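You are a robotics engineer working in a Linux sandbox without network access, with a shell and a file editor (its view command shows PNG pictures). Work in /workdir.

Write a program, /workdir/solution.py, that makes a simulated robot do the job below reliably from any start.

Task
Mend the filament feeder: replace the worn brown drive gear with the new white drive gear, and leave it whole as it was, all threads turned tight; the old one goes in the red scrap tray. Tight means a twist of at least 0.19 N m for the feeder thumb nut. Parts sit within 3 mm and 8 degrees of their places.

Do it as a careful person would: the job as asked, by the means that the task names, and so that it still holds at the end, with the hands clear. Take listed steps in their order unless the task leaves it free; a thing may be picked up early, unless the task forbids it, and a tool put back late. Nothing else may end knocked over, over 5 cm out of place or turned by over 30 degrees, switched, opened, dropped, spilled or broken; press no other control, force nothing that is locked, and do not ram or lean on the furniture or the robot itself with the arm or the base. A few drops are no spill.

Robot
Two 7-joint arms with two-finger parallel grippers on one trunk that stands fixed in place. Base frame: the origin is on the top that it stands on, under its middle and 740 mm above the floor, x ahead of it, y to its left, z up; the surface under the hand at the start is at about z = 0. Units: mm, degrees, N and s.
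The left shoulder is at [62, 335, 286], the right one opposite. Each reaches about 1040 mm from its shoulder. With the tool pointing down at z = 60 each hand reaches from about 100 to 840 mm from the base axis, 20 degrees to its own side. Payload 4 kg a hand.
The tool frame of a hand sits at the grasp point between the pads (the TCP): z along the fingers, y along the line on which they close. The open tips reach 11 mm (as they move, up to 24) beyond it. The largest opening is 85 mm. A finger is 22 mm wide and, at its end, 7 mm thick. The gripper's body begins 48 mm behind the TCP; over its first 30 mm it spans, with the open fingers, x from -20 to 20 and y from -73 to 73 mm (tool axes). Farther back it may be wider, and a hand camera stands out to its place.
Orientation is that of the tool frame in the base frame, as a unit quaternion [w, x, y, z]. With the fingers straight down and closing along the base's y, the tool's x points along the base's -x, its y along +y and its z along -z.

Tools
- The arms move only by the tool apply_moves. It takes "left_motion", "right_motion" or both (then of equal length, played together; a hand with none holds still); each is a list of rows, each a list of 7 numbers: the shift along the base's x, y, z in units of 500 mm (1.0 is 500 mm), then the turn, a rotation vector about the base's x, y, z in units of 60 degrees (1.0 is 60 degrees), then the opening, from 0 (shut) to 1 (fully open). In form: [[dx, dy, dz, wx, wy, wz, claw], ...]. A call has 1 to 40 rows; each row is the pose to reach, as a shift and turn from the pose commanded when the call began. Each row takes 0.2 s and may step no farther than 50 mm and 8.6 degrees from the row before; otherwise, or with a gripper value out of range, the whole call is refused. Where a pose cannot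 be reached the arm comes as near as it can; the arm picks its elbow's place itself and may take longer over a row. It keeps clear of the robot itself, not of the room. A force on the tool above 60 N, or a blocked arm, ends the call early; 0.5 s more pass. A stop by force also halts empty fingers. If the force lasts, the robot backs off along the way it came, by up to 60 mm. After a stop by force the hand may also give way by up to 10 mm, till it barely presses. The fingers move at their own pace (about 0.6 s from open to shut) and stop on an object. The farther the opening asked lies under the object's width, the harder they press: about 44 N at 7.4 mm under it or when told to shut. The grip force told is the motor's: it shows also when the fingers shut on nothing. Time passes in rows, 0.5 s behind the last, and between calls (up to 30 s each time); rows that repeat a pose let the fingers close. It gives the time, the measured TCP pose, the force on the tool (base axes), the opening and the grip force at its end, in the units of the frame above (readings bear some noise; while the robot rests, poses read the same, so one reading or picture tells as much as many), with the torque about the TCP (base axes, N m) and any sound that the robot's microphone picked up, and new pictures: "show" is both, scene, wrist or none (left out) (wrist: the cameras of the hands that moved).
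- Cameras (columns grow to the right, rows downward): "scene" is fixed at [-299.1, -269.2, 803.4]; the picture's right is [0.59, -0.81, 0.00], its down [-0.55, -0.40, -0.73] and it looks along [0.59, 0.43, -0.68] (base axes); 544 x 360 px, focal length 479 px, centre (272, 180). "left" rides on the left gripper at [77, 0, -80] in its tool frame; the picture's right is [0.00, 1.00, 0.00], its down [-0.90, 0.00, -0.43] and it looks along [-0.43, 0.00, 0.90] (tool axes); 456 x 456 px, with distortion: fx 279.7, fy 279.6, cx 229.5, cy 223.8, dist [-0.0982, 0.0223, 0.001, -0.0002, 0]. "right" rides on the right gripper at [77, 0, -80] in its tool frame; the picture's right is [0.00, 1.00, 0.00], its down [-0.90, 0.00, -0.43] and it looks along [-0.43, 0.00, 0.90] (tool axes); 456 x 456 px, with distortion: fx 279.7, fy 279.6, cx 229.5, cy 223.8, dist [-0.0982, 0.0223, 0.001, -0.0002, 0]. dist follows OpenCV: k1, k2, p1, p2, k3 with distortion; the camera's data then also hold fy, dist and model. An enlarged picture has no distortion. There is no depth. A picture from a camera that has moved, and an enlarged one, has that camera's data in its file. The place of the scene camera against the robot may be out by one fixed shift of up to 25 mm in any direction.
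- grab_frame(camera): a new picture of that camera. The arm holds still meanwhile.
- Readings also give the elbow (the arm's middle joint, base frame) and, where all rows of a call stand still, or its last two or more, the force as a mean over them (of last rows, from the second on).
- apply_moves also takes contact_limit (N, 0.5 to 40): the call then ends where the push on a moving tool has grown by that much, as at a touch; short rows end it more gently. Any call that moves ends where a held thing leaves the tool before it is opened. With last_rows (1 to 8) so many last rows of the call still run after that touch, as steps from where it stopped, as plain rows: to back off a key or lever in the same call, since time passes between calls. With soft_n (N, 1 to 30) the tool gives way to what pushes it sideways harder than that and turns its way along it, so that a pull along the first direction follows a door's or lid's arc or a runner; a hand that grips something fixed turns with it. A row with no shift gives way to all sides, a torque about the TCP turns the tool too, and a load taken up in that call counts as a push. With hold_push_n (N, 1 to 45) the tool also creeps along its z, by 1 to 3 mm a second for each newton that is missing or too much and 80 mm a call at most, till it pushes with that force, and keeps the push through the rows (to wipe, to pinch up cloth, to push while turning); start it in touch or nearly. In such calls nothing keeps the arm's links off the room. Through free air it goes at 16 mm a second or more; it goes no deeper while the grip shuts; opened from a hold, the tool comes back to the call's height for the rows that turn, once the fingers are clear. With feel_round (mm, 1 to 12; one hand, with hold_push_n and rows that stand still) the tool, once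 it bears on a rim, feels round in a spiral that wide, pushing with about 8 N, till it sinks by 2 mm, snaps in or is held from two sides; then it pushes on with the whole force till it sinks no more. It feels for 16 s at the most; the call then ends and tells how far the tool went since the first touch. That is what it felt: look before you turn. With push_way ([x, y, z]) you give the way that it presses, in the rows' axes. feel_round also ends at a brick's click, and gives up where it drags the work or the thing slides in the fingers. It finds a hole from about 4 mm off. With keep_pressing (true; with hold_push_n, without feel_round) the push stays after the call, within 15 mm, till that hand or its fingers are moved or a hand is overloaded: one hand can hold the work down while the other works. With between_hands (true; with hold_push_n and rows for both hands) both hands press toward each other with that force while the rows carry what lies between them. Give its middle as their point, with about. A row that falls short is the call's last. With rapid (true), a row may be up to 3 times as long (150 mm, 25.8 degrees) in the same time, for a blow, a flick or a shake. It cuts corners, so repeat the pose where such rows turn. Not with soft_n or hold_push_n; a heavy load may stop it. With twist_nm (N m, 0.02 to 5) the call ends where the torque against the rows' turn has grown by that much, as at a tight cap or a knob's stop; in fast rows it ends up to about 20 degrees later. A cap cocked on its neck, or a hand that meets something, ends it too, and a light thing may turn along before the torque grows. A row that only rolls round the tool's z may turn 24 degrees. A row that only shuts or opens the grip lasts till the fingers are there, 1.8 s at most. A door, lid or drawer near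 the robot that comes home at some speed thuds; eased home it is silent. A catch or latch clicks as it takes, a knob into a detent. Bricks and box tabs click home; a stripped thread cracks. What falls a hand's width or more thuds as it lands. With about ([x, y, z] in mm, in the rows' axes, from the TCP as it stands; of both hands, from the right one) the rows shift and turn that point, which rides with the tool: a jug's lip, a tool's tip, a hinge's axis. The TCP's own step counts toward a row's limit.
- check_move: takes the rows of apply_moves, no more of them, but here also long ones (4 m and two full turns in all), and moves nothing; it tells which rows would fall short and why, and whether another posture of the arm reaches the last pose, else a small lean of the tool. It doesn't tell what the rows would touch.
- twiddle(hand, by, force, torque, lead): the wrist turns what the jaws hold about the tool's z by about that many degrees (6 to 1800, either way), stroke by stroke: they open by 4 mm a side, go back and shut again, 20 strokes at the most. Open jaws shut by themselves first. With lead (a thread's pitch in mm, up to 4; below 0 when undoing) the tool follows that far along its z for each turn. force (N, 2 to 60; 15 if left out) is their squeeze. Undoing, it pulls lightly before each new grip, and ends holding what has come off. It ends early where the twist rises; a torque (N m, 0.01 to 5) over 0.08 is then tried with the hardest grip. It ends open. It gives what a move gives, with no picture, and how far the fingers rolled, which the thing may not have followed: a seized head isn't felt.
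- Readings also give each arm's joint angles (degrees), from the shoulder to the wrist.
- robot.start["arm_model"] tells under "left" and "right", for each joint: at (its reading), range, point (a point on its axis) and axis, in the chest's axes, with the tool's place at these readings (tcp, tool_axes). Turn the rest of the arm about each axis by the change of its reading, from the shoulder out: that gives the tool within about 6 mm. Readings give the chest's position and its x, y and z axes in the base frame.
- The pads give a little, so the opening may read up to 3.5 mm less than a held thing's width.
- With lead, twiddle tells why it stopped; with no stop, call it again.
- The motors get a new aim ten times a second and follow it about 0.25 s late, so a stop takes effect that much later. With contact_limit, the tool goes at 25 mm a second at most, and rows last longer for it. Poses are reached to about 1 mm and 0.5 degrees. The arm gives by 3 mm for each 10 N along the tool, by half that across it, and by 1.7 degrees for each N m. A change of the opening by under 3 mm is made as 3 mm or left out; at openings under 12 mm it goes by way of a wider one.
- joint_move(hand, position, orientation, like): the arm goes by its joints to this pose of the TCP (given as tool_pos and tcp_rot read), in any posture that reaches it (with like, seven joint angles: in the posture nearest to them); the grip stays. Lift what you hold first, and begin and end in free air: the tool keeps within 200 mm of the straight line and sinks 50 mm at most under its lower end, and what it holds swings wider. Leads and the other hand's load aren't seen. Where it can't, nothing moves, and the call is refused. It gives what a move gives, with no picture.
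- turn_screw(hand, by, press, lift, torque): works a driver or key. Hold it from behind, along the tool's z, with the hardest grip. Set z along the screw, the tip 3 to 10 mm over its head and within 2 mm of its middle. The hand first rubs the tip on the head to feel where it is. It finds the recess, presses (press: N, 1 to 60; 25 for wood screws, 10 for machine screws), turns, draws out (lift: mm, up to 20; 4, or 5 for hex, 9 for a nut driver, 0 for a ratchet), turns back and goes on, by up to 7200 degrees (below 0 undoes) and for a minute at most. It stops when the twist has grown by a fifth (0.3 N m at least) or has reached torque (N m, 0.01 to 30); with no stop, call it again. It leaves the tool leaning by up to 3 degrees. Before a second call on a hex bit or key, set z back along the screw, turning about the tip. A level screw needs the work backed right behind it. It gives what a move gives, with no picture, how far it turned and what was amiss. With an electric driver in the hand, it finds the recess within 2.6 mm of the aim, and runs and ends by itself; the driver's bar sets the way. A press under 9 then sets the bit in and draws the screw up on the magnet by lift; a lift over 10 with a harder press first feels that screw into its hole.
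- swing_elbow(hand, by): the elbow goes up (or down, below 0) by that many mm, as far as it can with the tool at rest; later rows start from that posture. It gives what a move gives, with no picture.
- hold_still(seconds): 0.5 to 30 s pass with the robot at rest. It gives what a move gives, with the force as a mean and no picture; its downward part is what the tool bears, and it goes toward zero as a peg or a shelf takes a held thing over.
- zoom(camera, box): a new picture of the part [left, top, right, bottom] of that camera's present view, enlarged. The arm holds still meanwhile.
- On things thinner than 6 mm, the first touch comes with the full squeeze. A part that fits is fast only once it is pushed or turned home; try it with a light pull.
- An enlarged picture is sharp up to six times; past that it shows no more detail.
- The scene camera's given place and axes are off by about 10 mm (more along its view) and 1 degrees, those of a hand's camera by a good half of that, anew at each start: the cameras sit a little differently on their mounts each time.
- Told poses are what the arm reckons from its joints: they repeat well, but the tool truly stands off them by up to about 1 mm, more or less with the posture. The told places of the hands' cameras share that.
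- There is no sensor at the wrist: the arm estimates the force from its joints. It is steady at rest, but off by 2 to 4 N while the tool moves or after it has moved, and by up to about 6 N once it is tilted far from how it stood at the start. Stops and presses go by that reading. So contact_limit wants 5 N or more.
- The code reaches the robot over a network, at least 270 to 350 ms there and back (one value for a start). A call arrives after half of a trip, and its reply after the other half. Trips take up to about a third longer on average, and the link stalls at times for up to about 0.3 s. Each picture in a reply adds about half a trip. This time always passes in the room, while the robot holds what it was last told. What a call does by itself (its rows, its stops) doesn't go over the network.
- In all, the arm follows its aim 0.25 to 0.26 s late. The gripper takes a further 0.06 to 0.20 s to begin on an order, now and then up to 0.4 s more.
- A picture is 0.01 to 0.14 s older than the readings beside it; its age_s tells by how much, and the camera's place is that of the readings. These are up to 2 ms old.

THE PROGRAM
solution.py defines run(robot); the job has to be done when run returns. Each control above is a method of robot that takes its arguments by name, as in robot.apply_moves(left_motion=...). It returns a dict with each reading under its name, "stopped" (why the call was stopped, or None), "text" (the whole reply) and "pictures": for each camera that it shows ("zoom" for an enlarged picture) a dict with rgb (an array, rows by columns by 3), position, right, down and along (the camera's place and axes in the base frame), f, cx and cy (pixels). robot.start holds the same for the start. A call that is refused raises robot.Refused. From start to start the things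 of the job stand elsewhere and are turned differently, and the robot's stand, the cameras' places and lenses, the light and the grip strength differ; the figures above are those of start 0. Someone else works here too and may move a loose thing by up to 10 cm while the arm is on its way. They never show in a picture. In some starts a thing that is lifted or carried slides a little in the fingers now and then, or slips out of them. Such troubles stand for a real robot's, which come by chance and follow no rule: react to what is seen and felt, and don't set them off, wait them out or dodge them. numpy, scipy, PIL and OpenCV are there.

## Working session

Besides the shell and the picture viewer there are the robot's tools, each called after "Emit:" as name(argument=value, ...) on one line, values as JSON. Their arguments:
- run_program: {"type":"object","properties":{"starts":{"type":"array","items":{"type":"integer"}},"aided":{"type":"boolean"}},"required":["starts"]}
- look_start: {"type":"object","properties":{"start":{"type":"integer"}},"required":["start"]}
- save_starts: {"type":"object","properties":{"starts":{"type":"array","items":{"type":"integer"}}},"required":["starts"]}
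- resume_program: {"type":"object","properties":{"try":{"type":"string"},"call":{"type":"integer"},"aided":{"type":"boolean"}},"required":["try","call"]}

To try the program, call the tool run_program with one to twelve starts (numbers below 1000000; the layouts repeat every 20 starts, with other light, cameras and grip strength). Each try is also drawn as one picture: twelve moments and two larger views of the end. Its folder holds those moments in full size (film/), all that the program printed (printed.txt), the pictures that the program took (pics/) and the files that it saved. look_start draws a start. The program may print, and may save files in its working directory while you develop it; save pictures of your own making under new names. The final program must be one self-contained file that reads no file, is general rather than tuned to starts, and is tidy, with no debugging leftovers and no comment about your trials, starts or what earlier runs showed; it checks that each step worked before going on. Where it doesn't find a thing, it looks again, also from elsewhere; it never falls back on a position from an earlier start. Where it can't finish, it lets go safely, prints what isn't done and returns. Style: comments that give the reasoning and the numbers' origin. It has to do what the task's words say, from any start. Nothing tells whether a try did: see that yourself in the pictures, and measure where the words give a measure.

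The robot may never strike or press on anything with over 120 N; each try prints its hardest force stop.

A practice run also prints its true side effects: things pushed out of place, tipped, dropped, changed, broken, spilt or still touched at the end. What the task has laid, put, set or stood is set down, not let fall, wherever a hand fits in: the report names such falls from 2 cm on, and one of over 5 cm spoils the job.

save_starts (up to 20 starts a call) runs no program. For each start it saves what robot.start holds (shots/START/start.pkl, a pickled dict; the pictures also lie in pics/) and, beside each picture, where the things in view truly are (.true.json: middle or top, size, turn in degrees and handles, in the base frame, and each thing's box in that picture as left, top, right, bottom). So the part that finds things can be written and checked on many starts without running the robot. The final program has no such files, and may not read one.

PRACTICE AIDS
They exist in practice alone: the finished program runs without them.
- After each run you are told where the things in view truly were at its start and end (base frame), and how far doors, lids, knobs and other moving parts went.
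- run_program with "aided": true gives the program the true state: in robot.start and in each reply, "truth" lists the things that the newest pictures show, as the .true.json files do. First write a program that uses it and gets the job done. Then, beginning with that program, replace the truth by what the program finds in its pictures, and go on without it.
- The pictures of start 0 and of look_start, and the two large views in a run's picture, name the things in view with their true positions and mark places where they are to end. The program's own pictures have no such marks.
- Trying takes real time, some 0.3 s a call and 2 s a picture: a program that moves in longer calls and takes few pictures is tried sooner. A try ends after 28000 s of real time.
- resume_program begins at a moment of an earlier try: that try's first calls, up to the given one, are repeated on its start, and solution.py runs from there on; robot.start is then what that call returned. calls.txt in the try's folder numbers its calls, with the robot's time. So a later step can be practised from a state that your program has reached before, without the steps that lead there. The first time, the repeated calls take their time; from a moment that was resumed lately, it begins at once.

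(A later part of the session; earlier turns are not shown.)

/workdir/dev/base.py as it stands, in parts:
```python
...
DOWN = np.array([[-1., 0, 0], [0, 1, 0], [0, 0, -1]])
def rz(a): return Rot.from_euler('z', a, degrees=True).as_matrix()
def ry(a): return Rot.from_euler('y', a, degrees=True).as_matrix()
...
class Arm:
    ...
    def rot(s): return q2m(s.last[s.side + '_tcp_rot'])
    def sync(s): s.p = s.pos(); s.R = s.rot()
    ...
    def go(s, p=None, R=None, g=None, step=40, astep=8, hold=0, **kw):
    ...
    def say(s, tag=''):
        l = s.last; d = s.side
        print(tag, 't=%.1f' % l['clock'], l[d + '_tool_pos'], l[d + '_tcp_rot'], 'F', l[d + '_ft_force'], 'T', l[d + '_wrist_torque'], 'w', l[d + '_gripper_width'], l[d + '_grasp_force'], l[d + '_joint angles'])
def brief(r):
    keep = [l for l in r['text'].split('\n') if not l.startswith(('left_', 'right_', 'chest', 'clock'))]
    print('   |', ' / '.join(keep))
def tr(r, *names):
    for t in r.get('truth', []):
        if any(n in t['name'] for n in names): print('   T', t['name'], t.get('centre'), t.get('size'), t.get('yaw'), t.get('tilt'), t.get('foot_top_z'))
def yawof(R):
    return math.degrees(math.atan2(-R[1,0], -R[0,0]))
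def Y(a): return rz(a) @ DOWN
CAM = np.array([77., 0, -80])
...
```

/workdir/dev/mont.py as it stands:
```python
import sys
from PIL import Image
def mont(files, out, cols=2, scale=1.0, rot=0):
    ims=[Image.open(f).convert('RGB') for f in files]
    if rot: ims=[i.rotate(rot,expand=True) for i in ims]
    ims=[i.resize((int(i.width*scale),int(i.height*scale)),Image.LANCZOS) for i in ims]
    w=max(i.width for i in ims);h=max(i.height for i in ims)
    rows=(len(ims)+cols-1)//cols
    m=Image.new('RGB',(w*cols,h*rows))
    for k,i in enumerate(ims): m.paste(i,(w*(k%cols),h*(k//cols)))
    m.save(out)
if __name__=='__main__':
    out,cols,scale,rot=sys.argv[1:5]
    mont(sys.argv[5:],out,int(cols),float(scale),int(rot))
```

Emit:
resume_program(try="008_start0", call=177, aided=true)

```text
start 0: the program ran to its end; ended at 936 s after 36 calls; force stops 0; side effects: none; picture: runs/009_start0/film.png
truly, at the start (base frame, mm): new white drive gear middle [273.0, 76.0, 16.0], turned 160.0 degrees; orange gear cover middle [185.0, 200.0, 80.0], turned -90.0 degrees; feeder thumb nut middle [185.0, 272.0, 86.0], turned -90.0 degrees; feeder thumb nut middle [185.0, 128.0, 86.0], turned -90.0 degrees; yellow feed wheel middle [185.0, 220.0, 94.0], turned -90.0 degrees; worn brown drive gear middle [185.0, 180.0, 50.0], turned -90.0 degrees; red scrap tray inside top [300.0, -200.0, 4.0], turned -90.0 degrees; leaflet middle [496.0, 242.0, 133.0], turned -100.0 degrees; gear peg middle [180.0, 0.0, 9.0], turned -90.0 degrees; red scrap tray middle [300.0, -200.0, 14.0], turned -90.0 degrees
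truly, at the end (base frame, mm): new white drive gear middle [185.0, 180.0, 50.0], turned 160.0 degrees; orange gear cover middle [185.0, 199.0, 80.0], turned -90.0 degrees; feeder thumb nut middle [185.0, 272.0, 86.0], turned 14.0 degrees; feeder thumb nut middle [218.0, -80.0, 7.0], turned -93.0 degrees; yellow feed wheel middle [185.0, 220.0, 94.0], turned -92.0 degrees; worn brown drive gear middle [300.0, -201.0, 20.0], turned -90.0 degrees; red scrap tray inside top [300.0, -200.0, 4.0], turned -90.0 degrees; gear peg middle [180.0, 0.0, 9.0], turned -90.0 degrees; leaflet middle [496.0, 242.0, 133.0], turned -100.0 degrees
 T [0.14, 0.21, -0.01] w 32.0 43.7 [52.2, 55.9, -53.1, 75.1, 44.6, 70.3, -17.5]
   | right joints allow a turn about the tool's z of: [210.0, -200.0]
   T yellow feed wheel [185.0, 221.0, 95.0] [32.0, 32.0, 19.0] -90.0 0 [85.0, 104.0]
push 20 t=918.8 [185.0, 220.6, 115.1] [-0.001, 0.708, 0.706, 0.001] F [0.6, -8.5, 19.6] T [0.11, 0.2, -0.01] w 32.0 44.0 [52.2, 55.8, -53.0, 75.2, 44.6, 70.2, -17.6]
   | right joints allow a turn about the tool's z of: [210.0, -200.0]
   T yellow feed wheel [185.0, 221.0, 94.0] [32.0, 32.0, 19.0] -90.0 0 [85.0, 104.0]
open t=921.3 [184.9, 220.5, 115.2] [-0.001, 0.708, 0.706, 0.001] F [1.3, -1.4, 0.2] T [0.19, 0.3, -0.01] w 51.7 0.1 [52.2, 55.8, -52.9, 75.2, 44.5, 70.2, -17.5]
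up t=922.3 [185.0, 219.7, 137.8] [-0.001, 0.709, 0.705, 0.001] F [1.1, -1.3, -1.0] T [0.05, 0.27, -0.02] w 51.7 0.0 [52.1, 54.0, -53.6, 73.9, 43.1, 72.5, -16.5]
   T yellow feed wheel [185.0, 221.0, 95.0] [32.0, 32.0, 19.0] -90.0 0 [85.0, 104.0]
STOP stopped in row 6 (right hand): the force on the tool changed by as much as was asked; the commanded pose now lies on the row's line, as far along as the tool got
top t=926.0 [184.5, 220.4, 128.4] [0.0, 0.708, 0.706, 0.0] F [1.3, -2.3, -0.6] T [0.33, 0.14, 0.09] w 8.3 0.0 [52.3, 54.6, -52.9, 74.3, 43.3, 71.5, -16.7]
push 20 t=928.6 [184.6, 220.3, 127.4] [0.0, 0.708, 0.706, 0.001] F [0.1, -7.6, 19.4] T [0.07, 0.22, 0.11] w 8.3 0.0 [52.4, 54.6, -52.7, 74.5, 43.3, 71.2, -16.6]
   | right joints allow a turn about the tool's z of: [210.0, -200.0] / heard: snap
   T yellow feed wheel [185.0, 220.0, 94.0] [32.0, 32.0, 19.0] -90.0 0 [84.0, 103.0]
push 30 t=931.6 [184.6, 220.3, 127.3] [0.001, 0.708, 0.706, 0.002] F [0.9, -12.0, 29.6] T [-0.04, 0.26, 0.17] w 8.3 0.1 [52.5, 54.6, -52.6, 74.5, 43.3, 71.2, -16.7]
   | right joints allow a turn about the tool's z of: [210.0, -200.0]
   T yellow feed wheel [185.0, 220.0, 94.0] [32.0, 32.0, 19.0] -91.0 0 [84.0, 103.0]
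push 45 t=934.6 [184.4, 220.2, 127.3] [0.001, 0.708, 0.706, 0.002] F [0.4, -17.1, 44.7] T [-0.16, 0.26, 0.14] w 8.3 0.0 [52.6, 54.5, -52.4, 74.6, 43.2, 71.0, -16.7]
   | right joints allow a turn about the tool's z of: [210.0, -200.0]
   T yellow feed wheel [185.0, 220.0, 94.0] [32.0, 32.0, 19.0] -91.0 0 [84.0, 103.0]
up t=936.0 [184.4, 219.6, 140.0] [0.001, 0.708, 0.706, -0.001] F [-0.1, -1.6, -1.3] T [0.16, 0.04, 0.03] w 8.3 0.0 [52.6, 53.5, -52.5, 73.6, 42.0, 72.5, -15.7]
   T yellow feed wheel [185.0, 220.0, 94.0] [32.0, 32.0, 19.0] -92.0 0 [84.0, 103.0]
```

```bash
cd /workdir; cut -c1-170 runs/009_start0/printed.txt | grep -v "218.0" | head -34; tail -2 runs/009_start0/calls.txt | tr '\n' ';'
```

```text
tw t=775.6 [185.2, 272.3, 110.4] [-0.003, -0.642, 0.767, 0.006] F [-0.8, -2.2, -1.4] T [0.13, -0.03, 0.08] w 37.2 0.1 [87.7, 52.1, 22.0, 63.8, -19.4, 67.4, -166.2]
   | fingers rolled: 910.0 / strokes: 6
  yaw 79.85934984857676
   T feeder thumb nut [185.0, 272.0, 89.0] [25.0, 25.0, 14.0] -176.0 0 [82.0, 96.0]
tw t=847.4 [185.1, 272.2, 109.1] [0.003, -0.637, 0.771, 0.002] F [1.2, -1.4, -0.2] T [-0.02, 0.17, 0.19] w 37.2 0.1 [89.8, 52.4, 25.5, 64.4, -21.6, 67.2, -165.7]
   | fingers rolled: 900.0 / strokes: 6
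  yaw 79.12716897903587
   T feeder thumb nut [185.0, 272.0, 87.0] [25.0, 25.0, 14.0] 3.0 0 [80.0, 94.0]
tw t=887.2 [185.0, 271.7, 107.9] [-0.007, 0.962, -0.272, -0.002] F [0.4, -2.4, -0.8] T [0.27, 0.05, 0.09] w 36.7 0.0 [82.6, 50.8, 9.6, 64.7, -8.5, 64.3, -104.4]
   | fingers rolled: 322.0 / strokes: 4 / stopped: the twist at the wrist rose to the torque asked for
  yaw 148.42682421963468
   T feeder thumb nut [185.0, 272.0, 86.0] [25.0, 25.0, 14.0] 14.0 0 [79.0, 93.0]
   T orange gear cover [185.0, 199.0, 80.0] [168.0, 40.0, 12.0] -90.0 0 [74.0, 86.0]
   T feeder thumb nut [185.0, 272.0, 86.0] [25.0, 25.0, 14.0] 14.0 0 [79.0, 93.0]
wheel t=898.0 [299.3, -80.0, 30.4] [0.0, 0.708, 0.706, -0.001] F [1.7, -1.4, 1.7] T [0.05, 0.27, 0.08] w 32.0 43.6 [11.3, 47.0, -50.9, 124.0, 61.3, 40.3, -16.0]
   T yellow feed wheel [185.0, 220.0, 114.0] [32.0, 32.0, 19.0] -90.0 0 [104.0, 124.0]
STOP stopped in row 9 (right hand): the force on the tool changed by as much as was asked; the commanded pose now lies on the row's line, as far along as the tool got
wheel down t=906.7 [184.5, 220.1, 115.4] [0.0, 0.708, 0.706, -0.001] F [1.2, -1.7, 1.5] T [0.25, 0.15, -0.01] w 32.0 43.8 [52.1, 55.9, -53.3, 75.1, 44.7, 70.5, -17.5]
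   T yellow feed wheel [185.0, 220.0, 95.0] [32.0, 32.0, 19.0] -90.0 0 [85.0, 104.0]
push 8 t=909.7 [184.6, 220.6, 115.3] [-0.001, 0.709, 0.705, -0.001] F [1.0, -5.0, 9.4] T [0.23, 0.18, -0.01] w 32.0 43.5 [52.1, 55.9, -53.2, 75.1, 44.7, 70.4, -17.6]
   | right joints allow a turn about the tool's z of: [210.0, -200.0]
   T yellow feed wheel [185.0, 221.0, 95.0] [32.0, 32.0, 19.0] -90.0 0 [85.0, 104.0]
push 12 t=912.8 [185.0, 220.6, 115.3] [-0.001, 0.709, 0.705, -0.001] F [1.1, -5.7, 11.1] T [0.22, 0.22, -0.02] w 32.0 43.5 [52.1, 55.9, -53.2, 75.1, 44.6, 70.4, -17.5]
   | right joints allow a turn about the tool's z of: [210.0, -200.0]
   T yellow feed wheel [185.0, 221.0, 95.0] [32.0, 32.0, 19.0] -90.0 0 [85.0, 104.0]
push 16 t=915.8 [185.0, 220.6, 115.2] [0.0, 0.708, 0.706, 0.0] F [0.8, -7.5, 16.3] T [0.14, 0.21, -0.01] w 32.0 43.7 [52.2, 55.9, -53.1, 75.1, 44.6, 70.3, -17.5]
   | right joints allow a turn about the tool's z of: [210.0, -200.0]
   T yellow feed wheel [185.0, 221.0, 95.0] [32.0, 32.0, 19.0] -90.0 0 [85.0, 104.0]
push 20 t=918.8 [185.0, 220.6, 115.1] [-0.001, 0.708, 0.706, 0.001] F [0.6, -8.5, 19.6] T [0.11, 0.2, -0.01] w 32.0 44.0 [52.2, 55.8, -53.0, 75.2, 44.6, 70.2, -17.6]
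   | right joints allow a turn about the tool's z of: [210.0, -200.0]
   T yellow feed wheel [185.0, 221.0, 94.0] [32.0, 32.0, 19.0] -90.0 0 [85.0, 104.0]
open t=921.3 [184.9, 220.5, 115.2] [-0.001, 0.708, 0.706, 0.001] F [1.3, -1.4, 0.2] T [0.19, 0.3, -0.01] w 51.7 0.1 [52.2, 55.8, -52.9, 75.2, 44.5, 70.2, -17.5]
up t=922.3 [185.0, 219.7, 137.8] [-0.001, 0.709, 0.705, 0.001] F [1.1, -1.3, -1.0] T [0.05, 0.27, -0.02] w 51.7 0.0 [52.1, 54.0, -53.6, 73.9, 43.1, 72.5, -16.5]
   T yellow feed wheel [185.0, 221.0, 95.0] [32.0, 32.0, 19.0] -90.0 0 [85.0, 104.0]
212 934.9 s grab_frame;213 936.0 s apply_moves;
```

```bash
cd /workdir; cat > dev/e9.py <<'EOF'
def run(robot):
    R = Arm(robot, 'right'); R.g = 0.5
    R.go([185, 272, 150], Y(-170)); R.sync()
    R.go([185, 272, 106.5], Y(-170), step=15)
    def step(a, tag):
        R.go(R=Y(a), hold=2); l = R.last
        print(tag, a, '%.1f' % yawof(R.rot()), l['right_wrist_torque'][2], l['right_gripper_width'], [x for x in l['text'].split('\n') if 'heard' in x])
    for a in (-169, -167, -165, -167, -170): step(a, 'free')
    R.go(g=0, hold=1); R.say('grip')
    for a in list(range(-169, -160, 1)) + list(range(-160, -120, 6)): step(a, 'undo')
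    tr(robot.grab_frame(camera='right'), 'nut')
    for a in range(-128, -220, -4):
        step(a, 'do')
        if a % 16 == 0: print('    ', [t['yaw'] for t in robot.grab_frame(camera='right')['truth'] if 'nut' in t['name'] and t['centre'][2] > 50])
    for a in range(-212, -170, 4): step(a, 'undo')
    tr(robot.grab_frame(camera='right'), 'nut')
EOF
cat dev/base.py dev/e9.py > solution.py
```

```text
(no output)
```

Emit:
resume_program(try="009_start0", call=213, aided=true)

```text
start 0: the program ran to its end; ended at 1024 s after 66 calls; force stops 0; side effects: fe nut0 is still touched; picture: runs/010_start0/film.png
truly, at the start (base frame, mm): new white drive gear middle [273.0, 76.0, 16.0], turned 160.0 degrees; orange gear cover middle [185.0, 200.0, 80.0], turned -90.0 degrees; feeder thumb nut middle [185.0, 272.0, 86.0], turned -90.0 degrees; feeder thumb nut middle [185.0, 128.0, 86.0], turned -90.0 degrees; yellow feed wheel middle [185.0, 220.0, 94.0], turned -90.0 degrees; worn brown drive gear middle [185.0, 180.0, 50.0], turned -90.0 degrees; red scrap tray inside top [300.0, -200.0, 4.0], turned -90.0 degrees; leaflet middle [496.0, 242.0, 133.0], turned -100.0 degrees; gear peg middle [180.0, 0.0, 9.0], turned -90.0 degrees; red scrap tray middle [300.0, -200.0, 14.0], turned -90.0 degrees
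truly, at the end (base frame, mm): steel pinion middle [185.0, 220.0, 46.0], turned -71.0 degrees; new white drive gear middle [185.0, 180.0, 50.0], turned 160.0 degrees; orange gear cover middle [185.0, 199.0, 80.0], turned -90.0 degrees; feeder thumb nut middle [185.0, 272.0, 86.0], turned 37.0 degrees; feeder thumb nut middle [218.0, -80.0, 7.0], turned -93.0 degrees; yellow feed wheel middle [185.0, 220.0, 94.0], turned -92.0 degrees; worn brown drive gear middle [300.0, -201.0, 20.0], turned -90.0 degrees; red scrap tray inside top [300.0, -200.0, 4.0], turned -90.0 degrees; gear peg middle [180.0, 0.0, 9.0], turned -90.0 degrees; leaflet middle [496.0, 242.0, 133.0], turned -100.0 degrees
free -169 -168.7 0.18 42.3 []
free -167 -167.0 0.16 42.3 []
free -165 -164.9 0.12 42.3 []
free -167 -167.0 0.05 42.3 []
free -170 -169.9 -0.04 42.3 []
grip t=949.5 [185.5, 272.1, 106.6] [0.0, 0.996, 0.088, 0.002] F [0.0, -1.1, 0.0] T [0.43, 0.14, -0.01] w 24.8 43.9 [58.6, 60.5, -49.2, 62.1, 43.3, 74.2, -92.5]
undo -169 -169.2 -0.22 24.8 []
undo -168 -168.3 -0.19 24.8 []
undo -167 -167.3 -0.14 24.8 []
undo -166 -166.3 -0.2 24.8 []
undo -165 -165.3 -0.19 24.8 []
undo -164 -164.3 -0.14 24.8 []
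undo -163 -163.4 -0.05 24.8 []
undo -162 -162.1 -0.19 24.8 []
undo -161 -161.1 0.01 24.8 []
undo -160 -160.2 -0.03 24.8 []
undo -154 -153.9 0.09 24.8 []
undo -148 -147.7 0.1 24.8 []
undo -142 -141.9 0.01 24.8 []
undo -136 -136.0 -0.02 24.8 []
undo -130 -130.1 0.03 24.8 []
undo -124 -124.2 0.03 24.8 []
   T feeder thumb nut [185.0, 272.0, 86.0] [25.0, 25.0, 14.0] 58.0 0 [79.0, 93.0]
   T feeder thumb nut [218.0, -80.0, 7.0] [25.0, 25.0, 14.0] -93.0 0 [0.0, 14.0]
do -128 -127.7 0.01 24.8 []
     [54.0]
do -132 -131.7 0.03 24.8 []
do -136 -135.7 0.05 24.8 []
do -140 -139.9 0.08 24.8 []
do -144 -144.0 0.12 24.8 []
     [38.0]
do -148 -147.8 0.07 24.8 []
do -152 -151.9 0.17 24.8 []
do -156 -155.9 0.1 24.8 []
do -160 -159.8 0.12 24.8 []
     [23.0]
do -164 -163.6 0.3 24.8 []
do -168 -167.7 0.43 24.8 []
do -172 -171.5 0.28 24.8 []
do -176 -175.5 0.45 24.5 []
     [16.0]
do -180 -179.7 0.28 24.5 []
do -184 176.6 0.39 24.8 []
do -188 172.5 0.5 24.8 []
do -192 168.7 0.55 24.8 []
     [5.0]
do -196 164.7 0.25 24.8 []
do -200 160.3 0.32 24.8 []
do -204 156.6 0.31 24.8 []
do -208 152.5 0.44 24.5 []
     [4.0]
do -212 148.4 0.62 24.5 []
do -216 144.8 0.56 24.8 []
undo -212 147.5 -0.01 24.5 []
undo -208 151.6 0.08 24.5 []
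undo -204 155.4 0.04 24.8 []
undo -200 159.7 0.17 24.8 []
undo -196 163.7 -0.06 24.8 []
undo -192 167.8 -0.03 24.8 []
undo -188 171.9 0.08 24.8 []
undo -184 175.9 0.22 24.8 []
undo -180 -179.8 0.02 24.8 []
undo -176 -176.0 0.08 24.8 []
undo -172 -171.9 0.16 24.8 []
   T feeder thumb nut [185.0, 272.0, 86.0] [25.0, 25.0, 14.0] 37.0 0 [79.0, 93.0]
   T feeder thumb nut [218.0, -80.0, 7.0] [25.0, 25.0, 14.0] -93.0 0 [0.0, 14.0]
```

```bash
cd /workdir; cut -c1-170 runs/010_start0/printed.txt | grep -v "218.0" | head -24
```

```text
free -169 -168.7 0.18 42.3 []
free -167 -167.0 0.16 42.3 []
free -165 -164.9 0.12 42.3 []
free -167 -167.0 0.05 42.3 []
free -170 -169.9 -0.04 42.3 []
grip t=949.5 [185.5, 272.1, 106.6] [0.0, 0.996, 0.088, 0.002] F [0.0, -1.1, 0.0] T [0.43, 0.14, -0.01] w 24.8 43.9 [58.6, 60.5, -49.2, 62.1, 43.3, 74.2, -92.5]
undo -169 -169.2 -0.22 24.8 []
undo -168 -168.3 -0.19 24.8 []
undo -167 -167.3 -0.14 24.8 []
undo -166 -166.3 -0.2 24.8 []
undo -165 -165.3 -0.19 24.8 []
undo -164 -164.3 -0.14 24.8 []
undo -163 -163.4 -0.05 24.8 []
undo -162 -162.1 -0.19 24.8 []
undo -161 -161.1 0.01 24.8 []
undo -160 -160.2 -0.03 24.8 []
undo -154 -153.9 0.09 24.8 []
undo -148 -147.7 0.1 24.8 []
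undo -142 -141.9 0.01 24.8 []
undo -136 -136.0 -0.02 24.8 []
undo -130 -130.1 0.03 24.8 []
undo -124 -124.2 0.03 24.8 []
   T feeder thumb nut [185.0, 272.0, 86.0] [25.0, 25.0, 14.0] 58.0 0 [79.0, 93.0]
do -128 -127.7 0.01 24.8 []
```

```bash
cd /workdir; grep -n heard runs/*/printed.txt | cut -c1-220 | head; cat > dev/e10.py <<'EOF'
def run(robot):
    L = Arm(robot, 'left'); R = Arm(robot, 'right')
    L.go(L.p + [0, 0, 60]); L.go([330, 560, 400]); L.say()
    R.go([330, -200, 330]); 
    for a, g in ((0, 0.5), (-90, 0.5), (-90, 0.2)):
        R.go([330, -200, 200], Y(a), g=g); R.say()
        z = robot.zoom(camera='scene', box=[200, 0, 544, 228])
    r = robot.swing_elbow(hand='right', by=200); R.last = r; R.say('swing'); brief(r)
    R.go([300, -100, 200], Y(-135))
    for p in ([135, -169], [92, -124], [213, -134], [250, -350], [300, -350], [75, 191], [85, 112], [105, 29], [135,-22]):
        az = math.degrees(math.atan2(p[1] + 330, p[0] - 60))
        for rho in (0, -45, -90, 45):
            out = []
            for lean in (0, 8, 16):
                Rm = rz(az + rho - 180) @ ry(-lean) @ DOWN
                rows = R.rows([*p, 170], Rm, 0.5, step=4000, astep=400) + R.rows([*p, 48], Rm, 0.5, step=4000, astep=400)
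                t = robot.check_move(right_motion=[[float(a) for a in r] for r in rows])['text']
                out.append('ok' if 'short' not in t else t[t.find('short:') + 6:][:70])
                if out[-1] == 'ok': break
            print(p, rho, out)
    print(t)
EOF
cat dev/base.py dev/e10.py > solution.py
```

```text
runs/009_start0/printed.txt:42:   | right joints allow a turn about the tool's z of: [210.0, -200.0] / heard: snap
```

Emit:
run_program(starts=[11], aided=true)

```text
start 11: the program ran to its end; ended at 39 s after 68 calls; force stops 0; side effects: none; picture: runs/011_start11/film.png
truly, at the start (base frame, mm): new white drive gear middle [223.0, 36.0, 16.0], turned 82.0 degrees; orange gear cover middle [235.0, 150.0, 80.0], turned -90.0 degrees; feeder thumb nut middle [235.0, 222.0, 86.0], turned -90.0 degrees; feeder thumb nut middle [235.0, 78.0, 86.0], turned -90.0 degrees; yellow feed wheel middle [235.0, 170.0, 94.0], turned -90.0 degrees; worn brown drive gear middle [235.0, 130.0, 50.0], turned -90.0 degrees; red scrap tray inside top [350.0, -250.0, 4.0], turned -90.0 degrees; leaflet middle [593.0, 65.0, 133.0], turned -77.0 degrees; gear peg middle [230.0, -50.0, 9.0], turned -90.0 degrees; red scrap tray middle [350.0, -250.0, 14.0], turned -90.0 degrees
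truly, at the end (base frame, mm): new white drive gear middle [223.0, 36.0, 16.0], turned 82.0 degrees; orange gear cover middle [235.0, 150.0, 80.0], turned -90.0 degrees; feeder thumb nut middle [235.0, 222.0, 86.0], turned -90.0 degrees; feeder thumb nut middle [235.0, 78.0, 86.0], turned -90.0 degrees; yellow feed wheel middle [235.0, 170.0, 94.0], turned -90.0 degrees; worn brown drive gear middle [235.0, 130.0, 50.0], turned -90.0 degrees; red scrap tray inside top [350.0, -250.0, 4.0], turned -90.0 degrees; gear peg middle [230.0, -50.0, 9.0], turned -90.0 degrees; red scrap tray middle [350.0, -250.0, 14.0], turned -90.0 degrees; leaflet middle [593.0, 65.0, 133.0], turned -77.0 degrees
 ' row 2 (row 2: joint 4 at its end (1 is at the shoulder); short by 31.', 'ok']
[135, -169] -90 [' row 2 (row 2: joint 4 at its end (1 is at the shoulder); short by 89.', ' row 2 (row 2: joint 4 at its end (1 is at the shoulder); short by 88.', ' row 2 (row 2: joint 4 at its end (1 is at the shoulder); short by 62.']
[135, -169] 45 [' row 2 (row 2: joint 4 at its end (1 is at the shoulder); short by 89.', ' row 2 (row 2: joint 4 at its end (1 is at the shoulder); short by 38.', 'ok']
[92, -124] 0 [' row 2 (row 2: joint 4 at its end (1 is at the shoulder); short by 31.', 'ok']
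[92, -124] -45 [' row 2 (row 2: joint 4 at its end (1 is at the shoulder); short by 31.', 'ok']
[92, -124] -90 [' row 2 (row 2: joint 4 at its end (1 is at the shoulder); short by 46.', ' row 2 (row 2: joint 4 at its end (1 is at the shoulder); short by 21.', ' row 2 (row 2: joint 4 at its end (1 is at the shoulder); short by 18.']
[92, -124] 45 [' row 2 (row 2: joint 4 at its end (1 is at the shoulder); short by 38.', 'ok']
[213, -134] 0 ['ok']
[213, -134] -45 ['ok']
[213, -134] -90 ['ok']
[213, -134] 45 ['ok']
[250, -350] 0 [' row 2 (row 2: joint 4 at its end (1 is at the shoulder); short by 62.', 'ok']
[250, -350] -45 [' row 2 (row 2: joint 4 at its end (1 is at the shoulder); short by 62.', 'ok']
[250, -350] -90 [' row 2 (row 2: joint 4 at its end (1 is at the shoulder); short by 62.', ' row 2 (row 2: joint 4 at its end (1 is at the shoulder); short by 60.', ' row 2 (row 2: joint 4 at its end (1 is at the shoulder); short by 41.']
[250, -350] 45 [' row 2 (row 2: joint 4 at its end (1 is at the shoulder); short by 62.', 'ok']
[300, -350] 0 ['ok']
[300, -350] -45 ['ok']
[300, -350] -90 ['ok']
[300, -350] 45 ['ok']
[75, 191] 0 [' row 1, 2 (row 1: the arm would meet the other arm; short by 22.0 mm a', ' row 1, 2 (row 1: the arm would meet the other arm; short by 30.0 mm a', ' row 1, 2 (row 1: the arm would meet the other arm; short by 46.0 mm a']
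[75, 191] -45 ['ok']
[75, 191] -90 ['ok']
[75, 191] 45 [' row 1, 2 (row 1: the arm would meet the other arm; short by 8.0 mm an', ' row 1, 2 (row 1: the arm would meet the other arm; short by 29.0 mm a', ' row 1, 2 (row 1: the arm would meet the other arm; short by 45.0 mm a']
[85, 112] 0 ['ok']
[85, 112] -45 ['ok']
[85, 112] -90 ['ok']
[85, 112] 45 ['ok']
[105, 29] 0 ['ok']
[105, 29] -45 ['ok']
[105, 29] -90 ['ok']
[105, 29] 45 ['ok']
[135, -22] 0 ['ok']
[135, -22] -45 ['ok']
[135, -22] -90 ['ok']
[135, -22] 45 ['ok']
every row is in reach
```

```bash
cd /workdir; cut -c1-230 runs/011_start11/printed.txt | head -32;  python3 dev/mont.py pics/a.png 3 1.1 0 $(ls runs/011_start11/pics/*zoom.png)
```

```text
 t=2.9 [329.3, 559.9, 400.3] [0.001, 0.0, 1.0, 0.001] F [0.4, -0.2, -2.0] T [0.01, 0.14, 0.01] w 85.1 0.0 [18.5, 8.6, 70.5, 85.3, -8.1, 91.6, -128.4]
 t=7.3 [330.5, -198.8, 200.2] [0.0, 0.0, 1.0, 0.0] F [1.2, -0.9, 0.0] T [0.2, 0.05, 0.21] w 42.4 0.0 [26.3, 7.2, 0.8, 120.8, -0.1, 52.1, 154.5]
 t=11.2 [330.8, -199.0, 199.5] [0.0, 0.707, 0.708, -0.002] F [-1.0, -1.1, -1.1] T [0.22, -0.14, 0.09] w 42.4 0.1 [32.9, 7.3, 8.0, 120.9, -1.0, 52.1, 65.8]
 t=13.7 [329.4, -199.8, 200.7] [0.0, 0.707, 0.708, -0.002] F [-0.5, -0.4, -2.0] T [0.09, 0.02, 0.01] w 17.3 0.2 [32.9, 7.0, 8.0, 121.0, -1.0, 52.2, 65.7]
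swing t=15.4 [329.5, -199.7, 200.6] [0.0, 0.707, 0.708, -0.002] F [-0.6, -0.4, -2.0] T [0.08, 0.01, 0.0] w 17.3 0.1 [32.9, 7.0, 8.0, 121.0, -1.0, 52.2, 65.7]
   | right hand out of reach, approached as far as the arm can: row 1
[135, -169] 0 [' row 2 (row 2: joint 4 at its end (1 is at the shoulder); short by 89.', 'ok']
[135, -169] -45 [' row 2 (row 2: joint 4 at its end (1 is at the shoulder); short by 88.', ' row 2 (row 2: joint 4 at its end (1 is at the shoulder); short by 31.', 'ok']
[135, -169] -90 [' row 2 (row 2: joint 4 at its end (1 is at the shoulder); short by 89.', ' row 2 (row 2: joint 4 at its end (1 is at the shoulder); short by 88.', ' row 2 (row 2: joint 4 at its end (1 is at the shoulder); short 
[135, -169] 45 [' row 2 (row 2: joint 4 at its end (1 is at the shoulder); short by 89.', ' row 2 (row 2: joint 4 at its end (1 is at the shoulder); short by 38.', 'ok']
[92, -124] 0 [' row 2 (row 2: joint 4 at its end (1 is at the shoulder); short by 31.', 'ok']
[92, -124] -45 [' row 2 (row 2: joint 4 at its end (1 is at the shoulder); short by 31.', 'ok']
[92, -124] -90 [' row 2 (row 2: joint 4 at its end (1 is at the shoulder); short by 46.', ' row 2 (row 2: joint 4 at its end (1 is at the shoulder); short by 21.', ' row 2 (row 2: joint 4 at its end (1 is at the shoulder); short b
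[92, -124] 45 [' row 2 (row 2: joint 4 at its end (1 is at the shoulder); short by 38.', 'ok']
[213, -134] 0 ['ok']
[213, -134] -45 ['ok']
[213, -134] -90 ['ok']
[213, -134] 45 ['ok']
[250, -350] 0 [' row 2 (row 2: joint 4 at its end (1 is at the shoulder); short by 62.', 'ok']
[250, -350] -45 [' row 2 (row 2: joint 4 at its end (1 is at the shoulder); short by 62.', 'ok']
[250, -350] -90 [' row 2 (row 2: joint 4 at its end (1 is at the shoulder); short by 62.', ' row 2 (row 2: joint 4 at its end (1 is at the shoulder); short by 60.', ' row 2 (row 2: joint 4 at its end (1 is at the shoulder); short 
[250, -350] 45 [' row 2 (row 2: joint 4 at its end (1 is at the shoulder); short by 62.', 'ok']
[300, -350] 0 ['ok']
[300, -350] -45 ['ok']
[300, -350] -90 ['ok']
[300, -350] 45 ['ok']
[75, 191] 0 [' row 1, 2 (row 1: the arm would meet the other arm; short by 22.0 mm a', ' row 1, 2 (row 1: the arm would meet the other arm; short by 30.0 mm a', ' row 1, 2 (row 1: the arm would meet the other arm; short by 46.0 mm
[75, 191] -45 ['ok']
[75, 191] -90 ['ok']
[75, 191] 45 [' row 1, 2 (row 1: the arm would meet the other arm; short by 8.0 mm an', ' row 1, 2 (row 1: the arm would meet the other arm; short by 29.0 mm a', ' row 1, 2 (row 1: the arm would meet the other arm; short by 45.0 m
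[85, 112] 0 ['ok']
[85, 112] -45 ['ok']
```

View /workdir/pics/a.png

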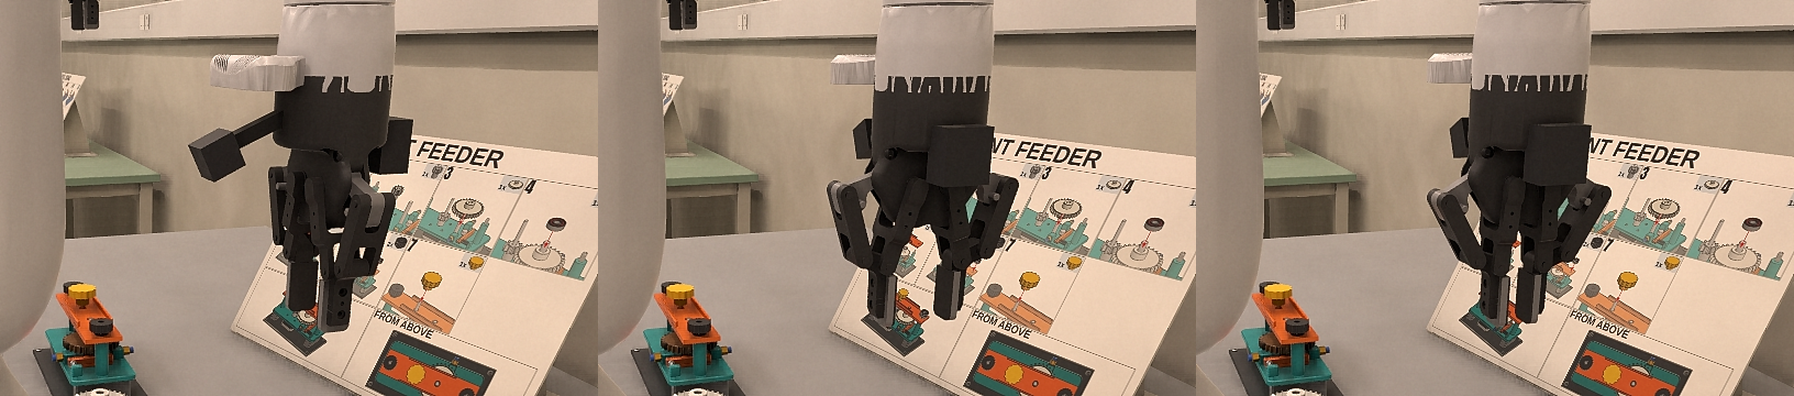

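```bash
cd /workdir; cat > dev/e11.py <<'EOF'
import pickle
def pose(b, lean=0): return rz(b - 180) @ ry(-lean) @ DOWN
def run(robot):
    L = Arm(robot, 'left'); R = Arm(robot, 'right')
    data = {'truth': {}, 'survey': [], 'cal': []}
    def note(r):
        for t in r.get('truth', []): data['truth'][t['name'] + str(t.get('centre'))] = t
    note(robot.start)
    L.go([*L.p[:2], 400]); L.go([330, 560, 400])
    R.go([*R.p[:2], 380])
    for y in (-230, 0, 230):
        Rm = pose(170, -25.5)
        R.go(np.array([230, y, 440.]) - Rm @ CAM, Rm, show='wrist'); note(R.last); R.say('survey')
        data['survey'].append(R.last['pictures']['right'])
    c = [t for t in data['truth'].values() if 'cover' in t['name']][0]['centre']
    R.go([c[0], c[1], 300], pose(100))
    for b, z in ((100, 270), (90, 175), (30, 175), (-30, 175), (-90, 175), (-90, 270), (0, 270)):
        R.go([c[0], c[1], z], pose(b)); R.say('cal')
        h = 165 if z < 200 else 120
        yc = 224 if z < 200 else 165
        r = robot.zoom(camera='right', box=[229 - h, yc - h, 229 + h, yc + h]); note(r)
        p = r['pictures']['zoom']; p['tool'] = (r['right_tool_pos'], r['right_tcp_rot']); data['cal'].append(p)
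    r = robot.zoom(camera='right', box=[0, 0, 456, 456]); print(r['text'], r['pictures']['zoom']['f'])
    pickle.dump(data, open('data.pkl', 'wb'))
EOF
cat dev/base.py dev/e11.py > solution.py
```

```text
(no output)
```

Emit:
run_program(starts=[5,12,14], aided=true)

```text
start 5: the program crashed; ended at 19 s after 9 calls; force stops 0; side effects: none; picture: runs/012_start5/film.png
truly, at the start (base frame, mm): steel pinion middle [135.0, 70.0, 46.0], turned -72.0 degrees; new white drive gear middle [213.0, -134.0, 16.0], turned -152.0 degrees; orange gear cover middle [135.0, 50.0, 80.0], turned -90.0 degrees; feeder thumb nut middle [135.0, 122.0, 86.0], turned -90.0 degrees; feeder thumb nut middle [135.0, -22.0, 86.0], turned -90.0 degrees; yellow feed wheel middle [135.0, 70.0, 94.0], turned -90.0 degrees; worn brown drive gear middle [135.0, 30.0, 50.0], turned -90.0 degrees; red scrap tray inside top [250.0, -350.0, 4.0], turned -90.0 degrees; leaflet middle [492.0, -65.0, 133.0], turned -80.0 degrees; gear peg middle [130.0, -150.0, 9.0], turned -90.0 degrees
truly, at the end (base frame, mm): steel pinion middle [135.0, 70.0, 46.0], turned -72.0 degrees; new white drive gear middle [213.0, -134.0, 16.0], turned -152.0 degrees; orange gear cover middle [135.0, 50.0, 80.0], turned -90.0 degrees; feeder thumb nut middle [135.0, 122.0, 86.0], turned -90.0 degrees; feeder thumb nut middle [135.0, -22.0, 86.0], turned -90.0 degrees; yellow feed wheel middle [135.0, 70.0, 94.0], turned -90.0 degrees; worn brown drive gear middle [135.0, 30.0, 50.0], turned -90.0 degrees; red scrap tray inside top [250.0, -350.0, 4.0], turned -90.0 degrees; gear peg middle [130.0, -150.0, 9.0], turned -90.0 degrees; leaflet middle [492.0, -65.0, 133.0],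 turned -80.0 degrees
survey t=7.3 [264.0, -236.2, 334.6] [-0.218, 0.086, 0.972, 0.022] F [-0.8, 2.2, 1.8] T [-0.32, -0.17, 0.19] w 85.2 0.1 [3.0, 5.8, -9.4, 101.0, -8.8, 96.7, 158.2]
survey t=10.2 [264.7, -6.4, 334.4] [-0.22, 0.086, 0.972, 0.02] F [-2.7, 1.1, 0.9] T [-0.05, -0.3, 0.03] w 85.2 0.0 [27.1, 21.6, -21.5, 81.9, -13.8, 91.8, 123.0]
survey t=13.2 [265.1, 223.5, 335.2] [-0.22, 0.086, 0.972, 0.019] F [-0.6, 0.5, -0.5] T [0.08, 0.02, 0.07] w 85.2 0.2 [52.6, 50.4, -19.8, 30.5, -10.0, 106.9, 101.1]
cal t=18.0 [134.7, 50.8, 269.4] [-0.002, 0.642, 0.767, -0.001] F [0.0, 0.6, 3.2] T [0.12, 0.06, 0.03] w 85.2 0.2 [72.9, 13.4, -7.0, 98.4, 1.5, 68.2, 20.0]
Traceback (most recent call last):
  File "solution.py", line 82, in run
    p = r['pictures']['zoom']; p['tool'] = (r['right_tool_pos'], r['right_tcp_rot']); data['cal'].append(p)
                                            ~^^^^^^^^^^^^^^^^^^
KeyError: 'right_tool_pos'

start 12: the program crashed; ended at 18 s after 9 calls; force stops 0; side effects: none; picture: runs/012_start12/film.png
truly, at the start (base frame, mm): new white drive gear middle [75.0, 191.0, 16.0], turned 67.0 degrees; orange gear cover middle [185.0, 150.0, 80.0], turned -90.0 degrees; feeder thumb nut middle [185.0, 222.0, 86.0], turned -90.0 degrees; feeder thumb nut middle [185.0, 78.0, 86.0], turned -90.0 degrees; yellow feed wheel middle [185.0, 170.0, 94.0], turned -90.0 degrees; worn brown drive gear middle [185.0, 130.0, 50.0], turned -90.0 degrees; red scrap tray inside top [300.0, -250.0, 4.0], turned -90.0 degrees; leaflet middle [489.0, 179.0, 133.0], turned -98.0 degrees; gear peg middle [180.0, -50.0, 9.0], turned -90.0 degrees; red scrap tray middle [300.0, -250.0, 14.0], turned -90.0 degrees
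truly, at the end (base frame, mm): new white drive gear middle [75.0, 191.0, 16.0], turned 67.0 degrees; orange gear cover middle [185.0, 150.0, 80.0], turned -90.0 degrees; feeder thumb nut middle [185.0, 222.0, 86.0], turned -90.0 degrees; feeder thumb nut middle [185.0, 78.0, 86.0], turned -90.0 degrees; yellow feed wheel middle [185.0, 170.0, 94.0], turned -90.0 degrees; worn brown drive gear middle [185.0, 130.0, 50.0], turned -90.0 degrees; red scrap tray inside top [300.0, -250.0, 4.0], turned -90.0 degrees; gear peg middle [180.0, -50.0, 9.0], turned -90.0 degrees; leaflet middle [489.0, 179.0, 133.0], turned -98.0 degrees
survey t=6.3 [264.2, -236.1, 334.9] [-0.219, 0.087, 0.972, 0.019] F [-1.3, -1.3, -1.3] T [0.08, -0.01, -0.14] w 85.2 0.0 [20.6, 5.4, 9.7, 101.3, -9.7, 97.2, 159.9]
survey t=9.2 [264.8, -6.7, 334.2] [-0.219, 0.086, 0.972, 0.018] F [-1.6, -2.3, -1.1] T [0.21, -0.13, -0.15] w 85.2 0.1 [42.1, 19.9, 0.5, 82.5, -19.7, 93.9, 129.8]
survey t=11.7 [264.7, 223.8, 334.9] [-0.219, 0.086, 0.972, 0.017] F [-0.7, -1.2, -1.9] T [0.11, -0.03, -0.31] w 85.2 0.0 [57.4, 49.4, -0.9, 30.6, -24.0, 108.6, 105.8]
cal t=16.7 [185.5, 150.4, 269.7] [-0.001, 0.641, 0.767, 0.002] F [0.5, 1.2, -1.3] T [-0.16, 0.04, 0.12] w 85.2 0.0 [87.7, 27.5, 20.3, 78.4, -9.5, 75.5, 32.9]
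Traceback (most recent call last):
  File "solution.py", line 82, in run
    p = r['pictures']['zoom']; p['tool'] = (r['right_tool_pos'], r['right_tcp_rot']); data['cal'].append(p)
                                            ~^^^^^^^^^^^^^^^^^^
KeyError: 'right_tool_pos'

start 14: the program crashed; ended at 18 s after 9 calls; force stops 0; side effects: none; picture: runs/012_start14/film.png
truly, at the start (base frame, mm): orange gear cover middle [235.0, 150.0, 80.0], turned -90.0 degrees; feeder thumb nut middle [235.0, 222.0, 86.0], turned -90.0 degrees; feeder thumb nut middle [235.0, 78.0, 86.0], turned -90.0 degrees; yellow feed wheel middle [235.0, 170.0, 94.0], turned -90.0 degrees; worn brown drive gear middle [235.0, 130.0, 50.0], turned -90.0 degrees; red scrap tray inside top [350.0, -250.0, 4.0], turned -90.0 degrees; gear peg middle [230.0, -50.0, 9.0], turned -90.0 degrees; red scrap tray middle [350.0, -250.0, 14.0], turned -90.0 degrees; leaflet middle [619.0, 182.0, 133.0], turned -86.0 degrees
truly, at the end (base frame, mm): new white drive gear middle [136.0, -32.0, 16.0], turned -20.0 degrees; orange gear cover middle [235.0, 150.0, 80.0], turned -90.0 degrees; feeder thumb nut middle [235.0, 222.0, 86.0], turned -90.0 degrees; feeder thumb nut middle [235.0, 78.0, 86.0], turned -90.0 degrees; yellow feed wheel middle [235.0, 170.0, 94.0], turned -90.0 degrees; worn brown drive gear middle [235.0, 130.0, 50.0], turned -90.0 degrees; red scrap tray inside top [350.0, -250.0, 4.0], turned -90.0 degrees; gear peg middle [230.0, -50.0, 9.0], turned -90.0 degrees; leaflet middle [619.0, 182.0, 133.0], turned -86.0 degrees
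survey t=7.1 [264.5, -236.7, 334.8] [-0.22, 0.084, 0.972, 0.021] F [0.7, -1.7, -0.2] T [0.26, 0.28, -0.29] w 85.2 0.1 [15.2, 5.6, 4.1, 101.2, -9.5, 97.2, 160.0]
survey t=10.1 [265.0, -7.1, 335.3] [-0.22, 0.083, 0.972, 0.02] F [0.5, -1.0, 0.7] T [0.2, 0.16, -0.07] w 85.2 0.1 [37.7, 20.1, -5.6, 82.3, -18.3, 93.3, 128.4]
survey t=12.4 [264.3, 222.9, 334.5] [-0.219, 0.082, 0.972, 0.018] F [-1.1, -2.3, 0.9] T [0.4, -0.05, -0.35] w 85.2 0.1 [55.8, 49.3, -7.2, 31.2, -19.3, 107.6, 104.8]
cal t=17.3 [235.2, 150.1, 270.4] [-0.001, 0.643, 0.766, 0.0] F [0.4, 1.2, 2.2] T [-0.2, 0.22, -0.01] w 85.2 0.1 [78.7, 29.3, 15.1, 74.7, -7.6, 76.9, 36.2]
Traceback (most recent call last):
  File "solution.py", line 82, in run
    p = r['pictures']['zoom']; p['tool'] = (r['right_tool_pos'], r['right_tcp_rot']); data['cal'].append(p)
                                            ~^^^^^^^^^^^^^^^^^^
KeyError: 'right_tool_pos'
```

```bash
cd /workdir; ls runs; ls runs/012_start5; cut -c1-200 runs/012_start5/printed.txt
```

```text
002_start0
003_start0
004_start0
005_start0
006_start0
007_start0
008_start0
009_start0
010_start0
011_start11
012_start12
012_start14
012_start5
calls.txt
film
film.png
pics
printed.txt
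solution.py
survey t=7.3 [264.0, -236.2, 334.6] [-0.218, 0.086, 0.972, 0.022] F [-0.8, 2.2, 1.8] T [-0.32, -0.17, 0.19] w 85.2 0.1 [3.0, 5.8, -9.4, 101.0, -8.8, 96.7, 158.2]
survey t=10.2 [264.7, -6.4, 334.4] [-0.22, 0.086, 0.972, 0.02] F [-2.7, 1.1, 0.9] T [-0.05, -0.3, 0.03] w 85.2 0.0 [27.1, 21.6, -21.5, 81.9, -13.8, 91.8, 123.0]
survey t=13.2 [265.1, 223.5, 335.2] [-0.22, 0.086, 0.972, 0.019] F [-0.6, 0.5, -0.5] T [0.08, 0.02, 0.07] w 85.2 0.2 [52.6, 50.4, -19.8, 30.5, -10.0, 106.9, 101.1]
cal t=18.0 [134.7, 50.8, 269.4] [-0.002, 0.642, 0.767, -0.001] F [0.0, 0.6, 3.2] T [0.12, 0.06, 0.03] w 85.2 0.2 [72.9, 13.4, -7.0, 98.4, 1.5, 68.2, 20.0]
Traceback (most recent call last):
  File "solution.py", line 82, in run
    p = r['pictures']['zoom']; p['tool'] = (r['right_tool_pos'], r['right_tcp_rot']); data['cal'].append(p)
                                            ~^^^^^^^^^^^^^^^^^^
KeyError: 'right_tool_pos'
```

```bash
cd /workdir; sed -i "s/p\['tool'\] = (r\['right_tool_pos'\], r\['right_tcp_rot'\])/p['tool'] = (R.pos(), R.rot())/" dev/e11.py; sed -i "s/R.say('survey')/pass/; s/; R.say('cal')//" dev/e11.py; sed -i "s/print(r\['text'\], r\['pictures'\]\['zoom'\]\['f'\])/data['full'] = r['pictures']['zoom']/" dev/e11.py; cat dev/base.py dev/e11.py > solution.py
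```

```text
(no output)
```

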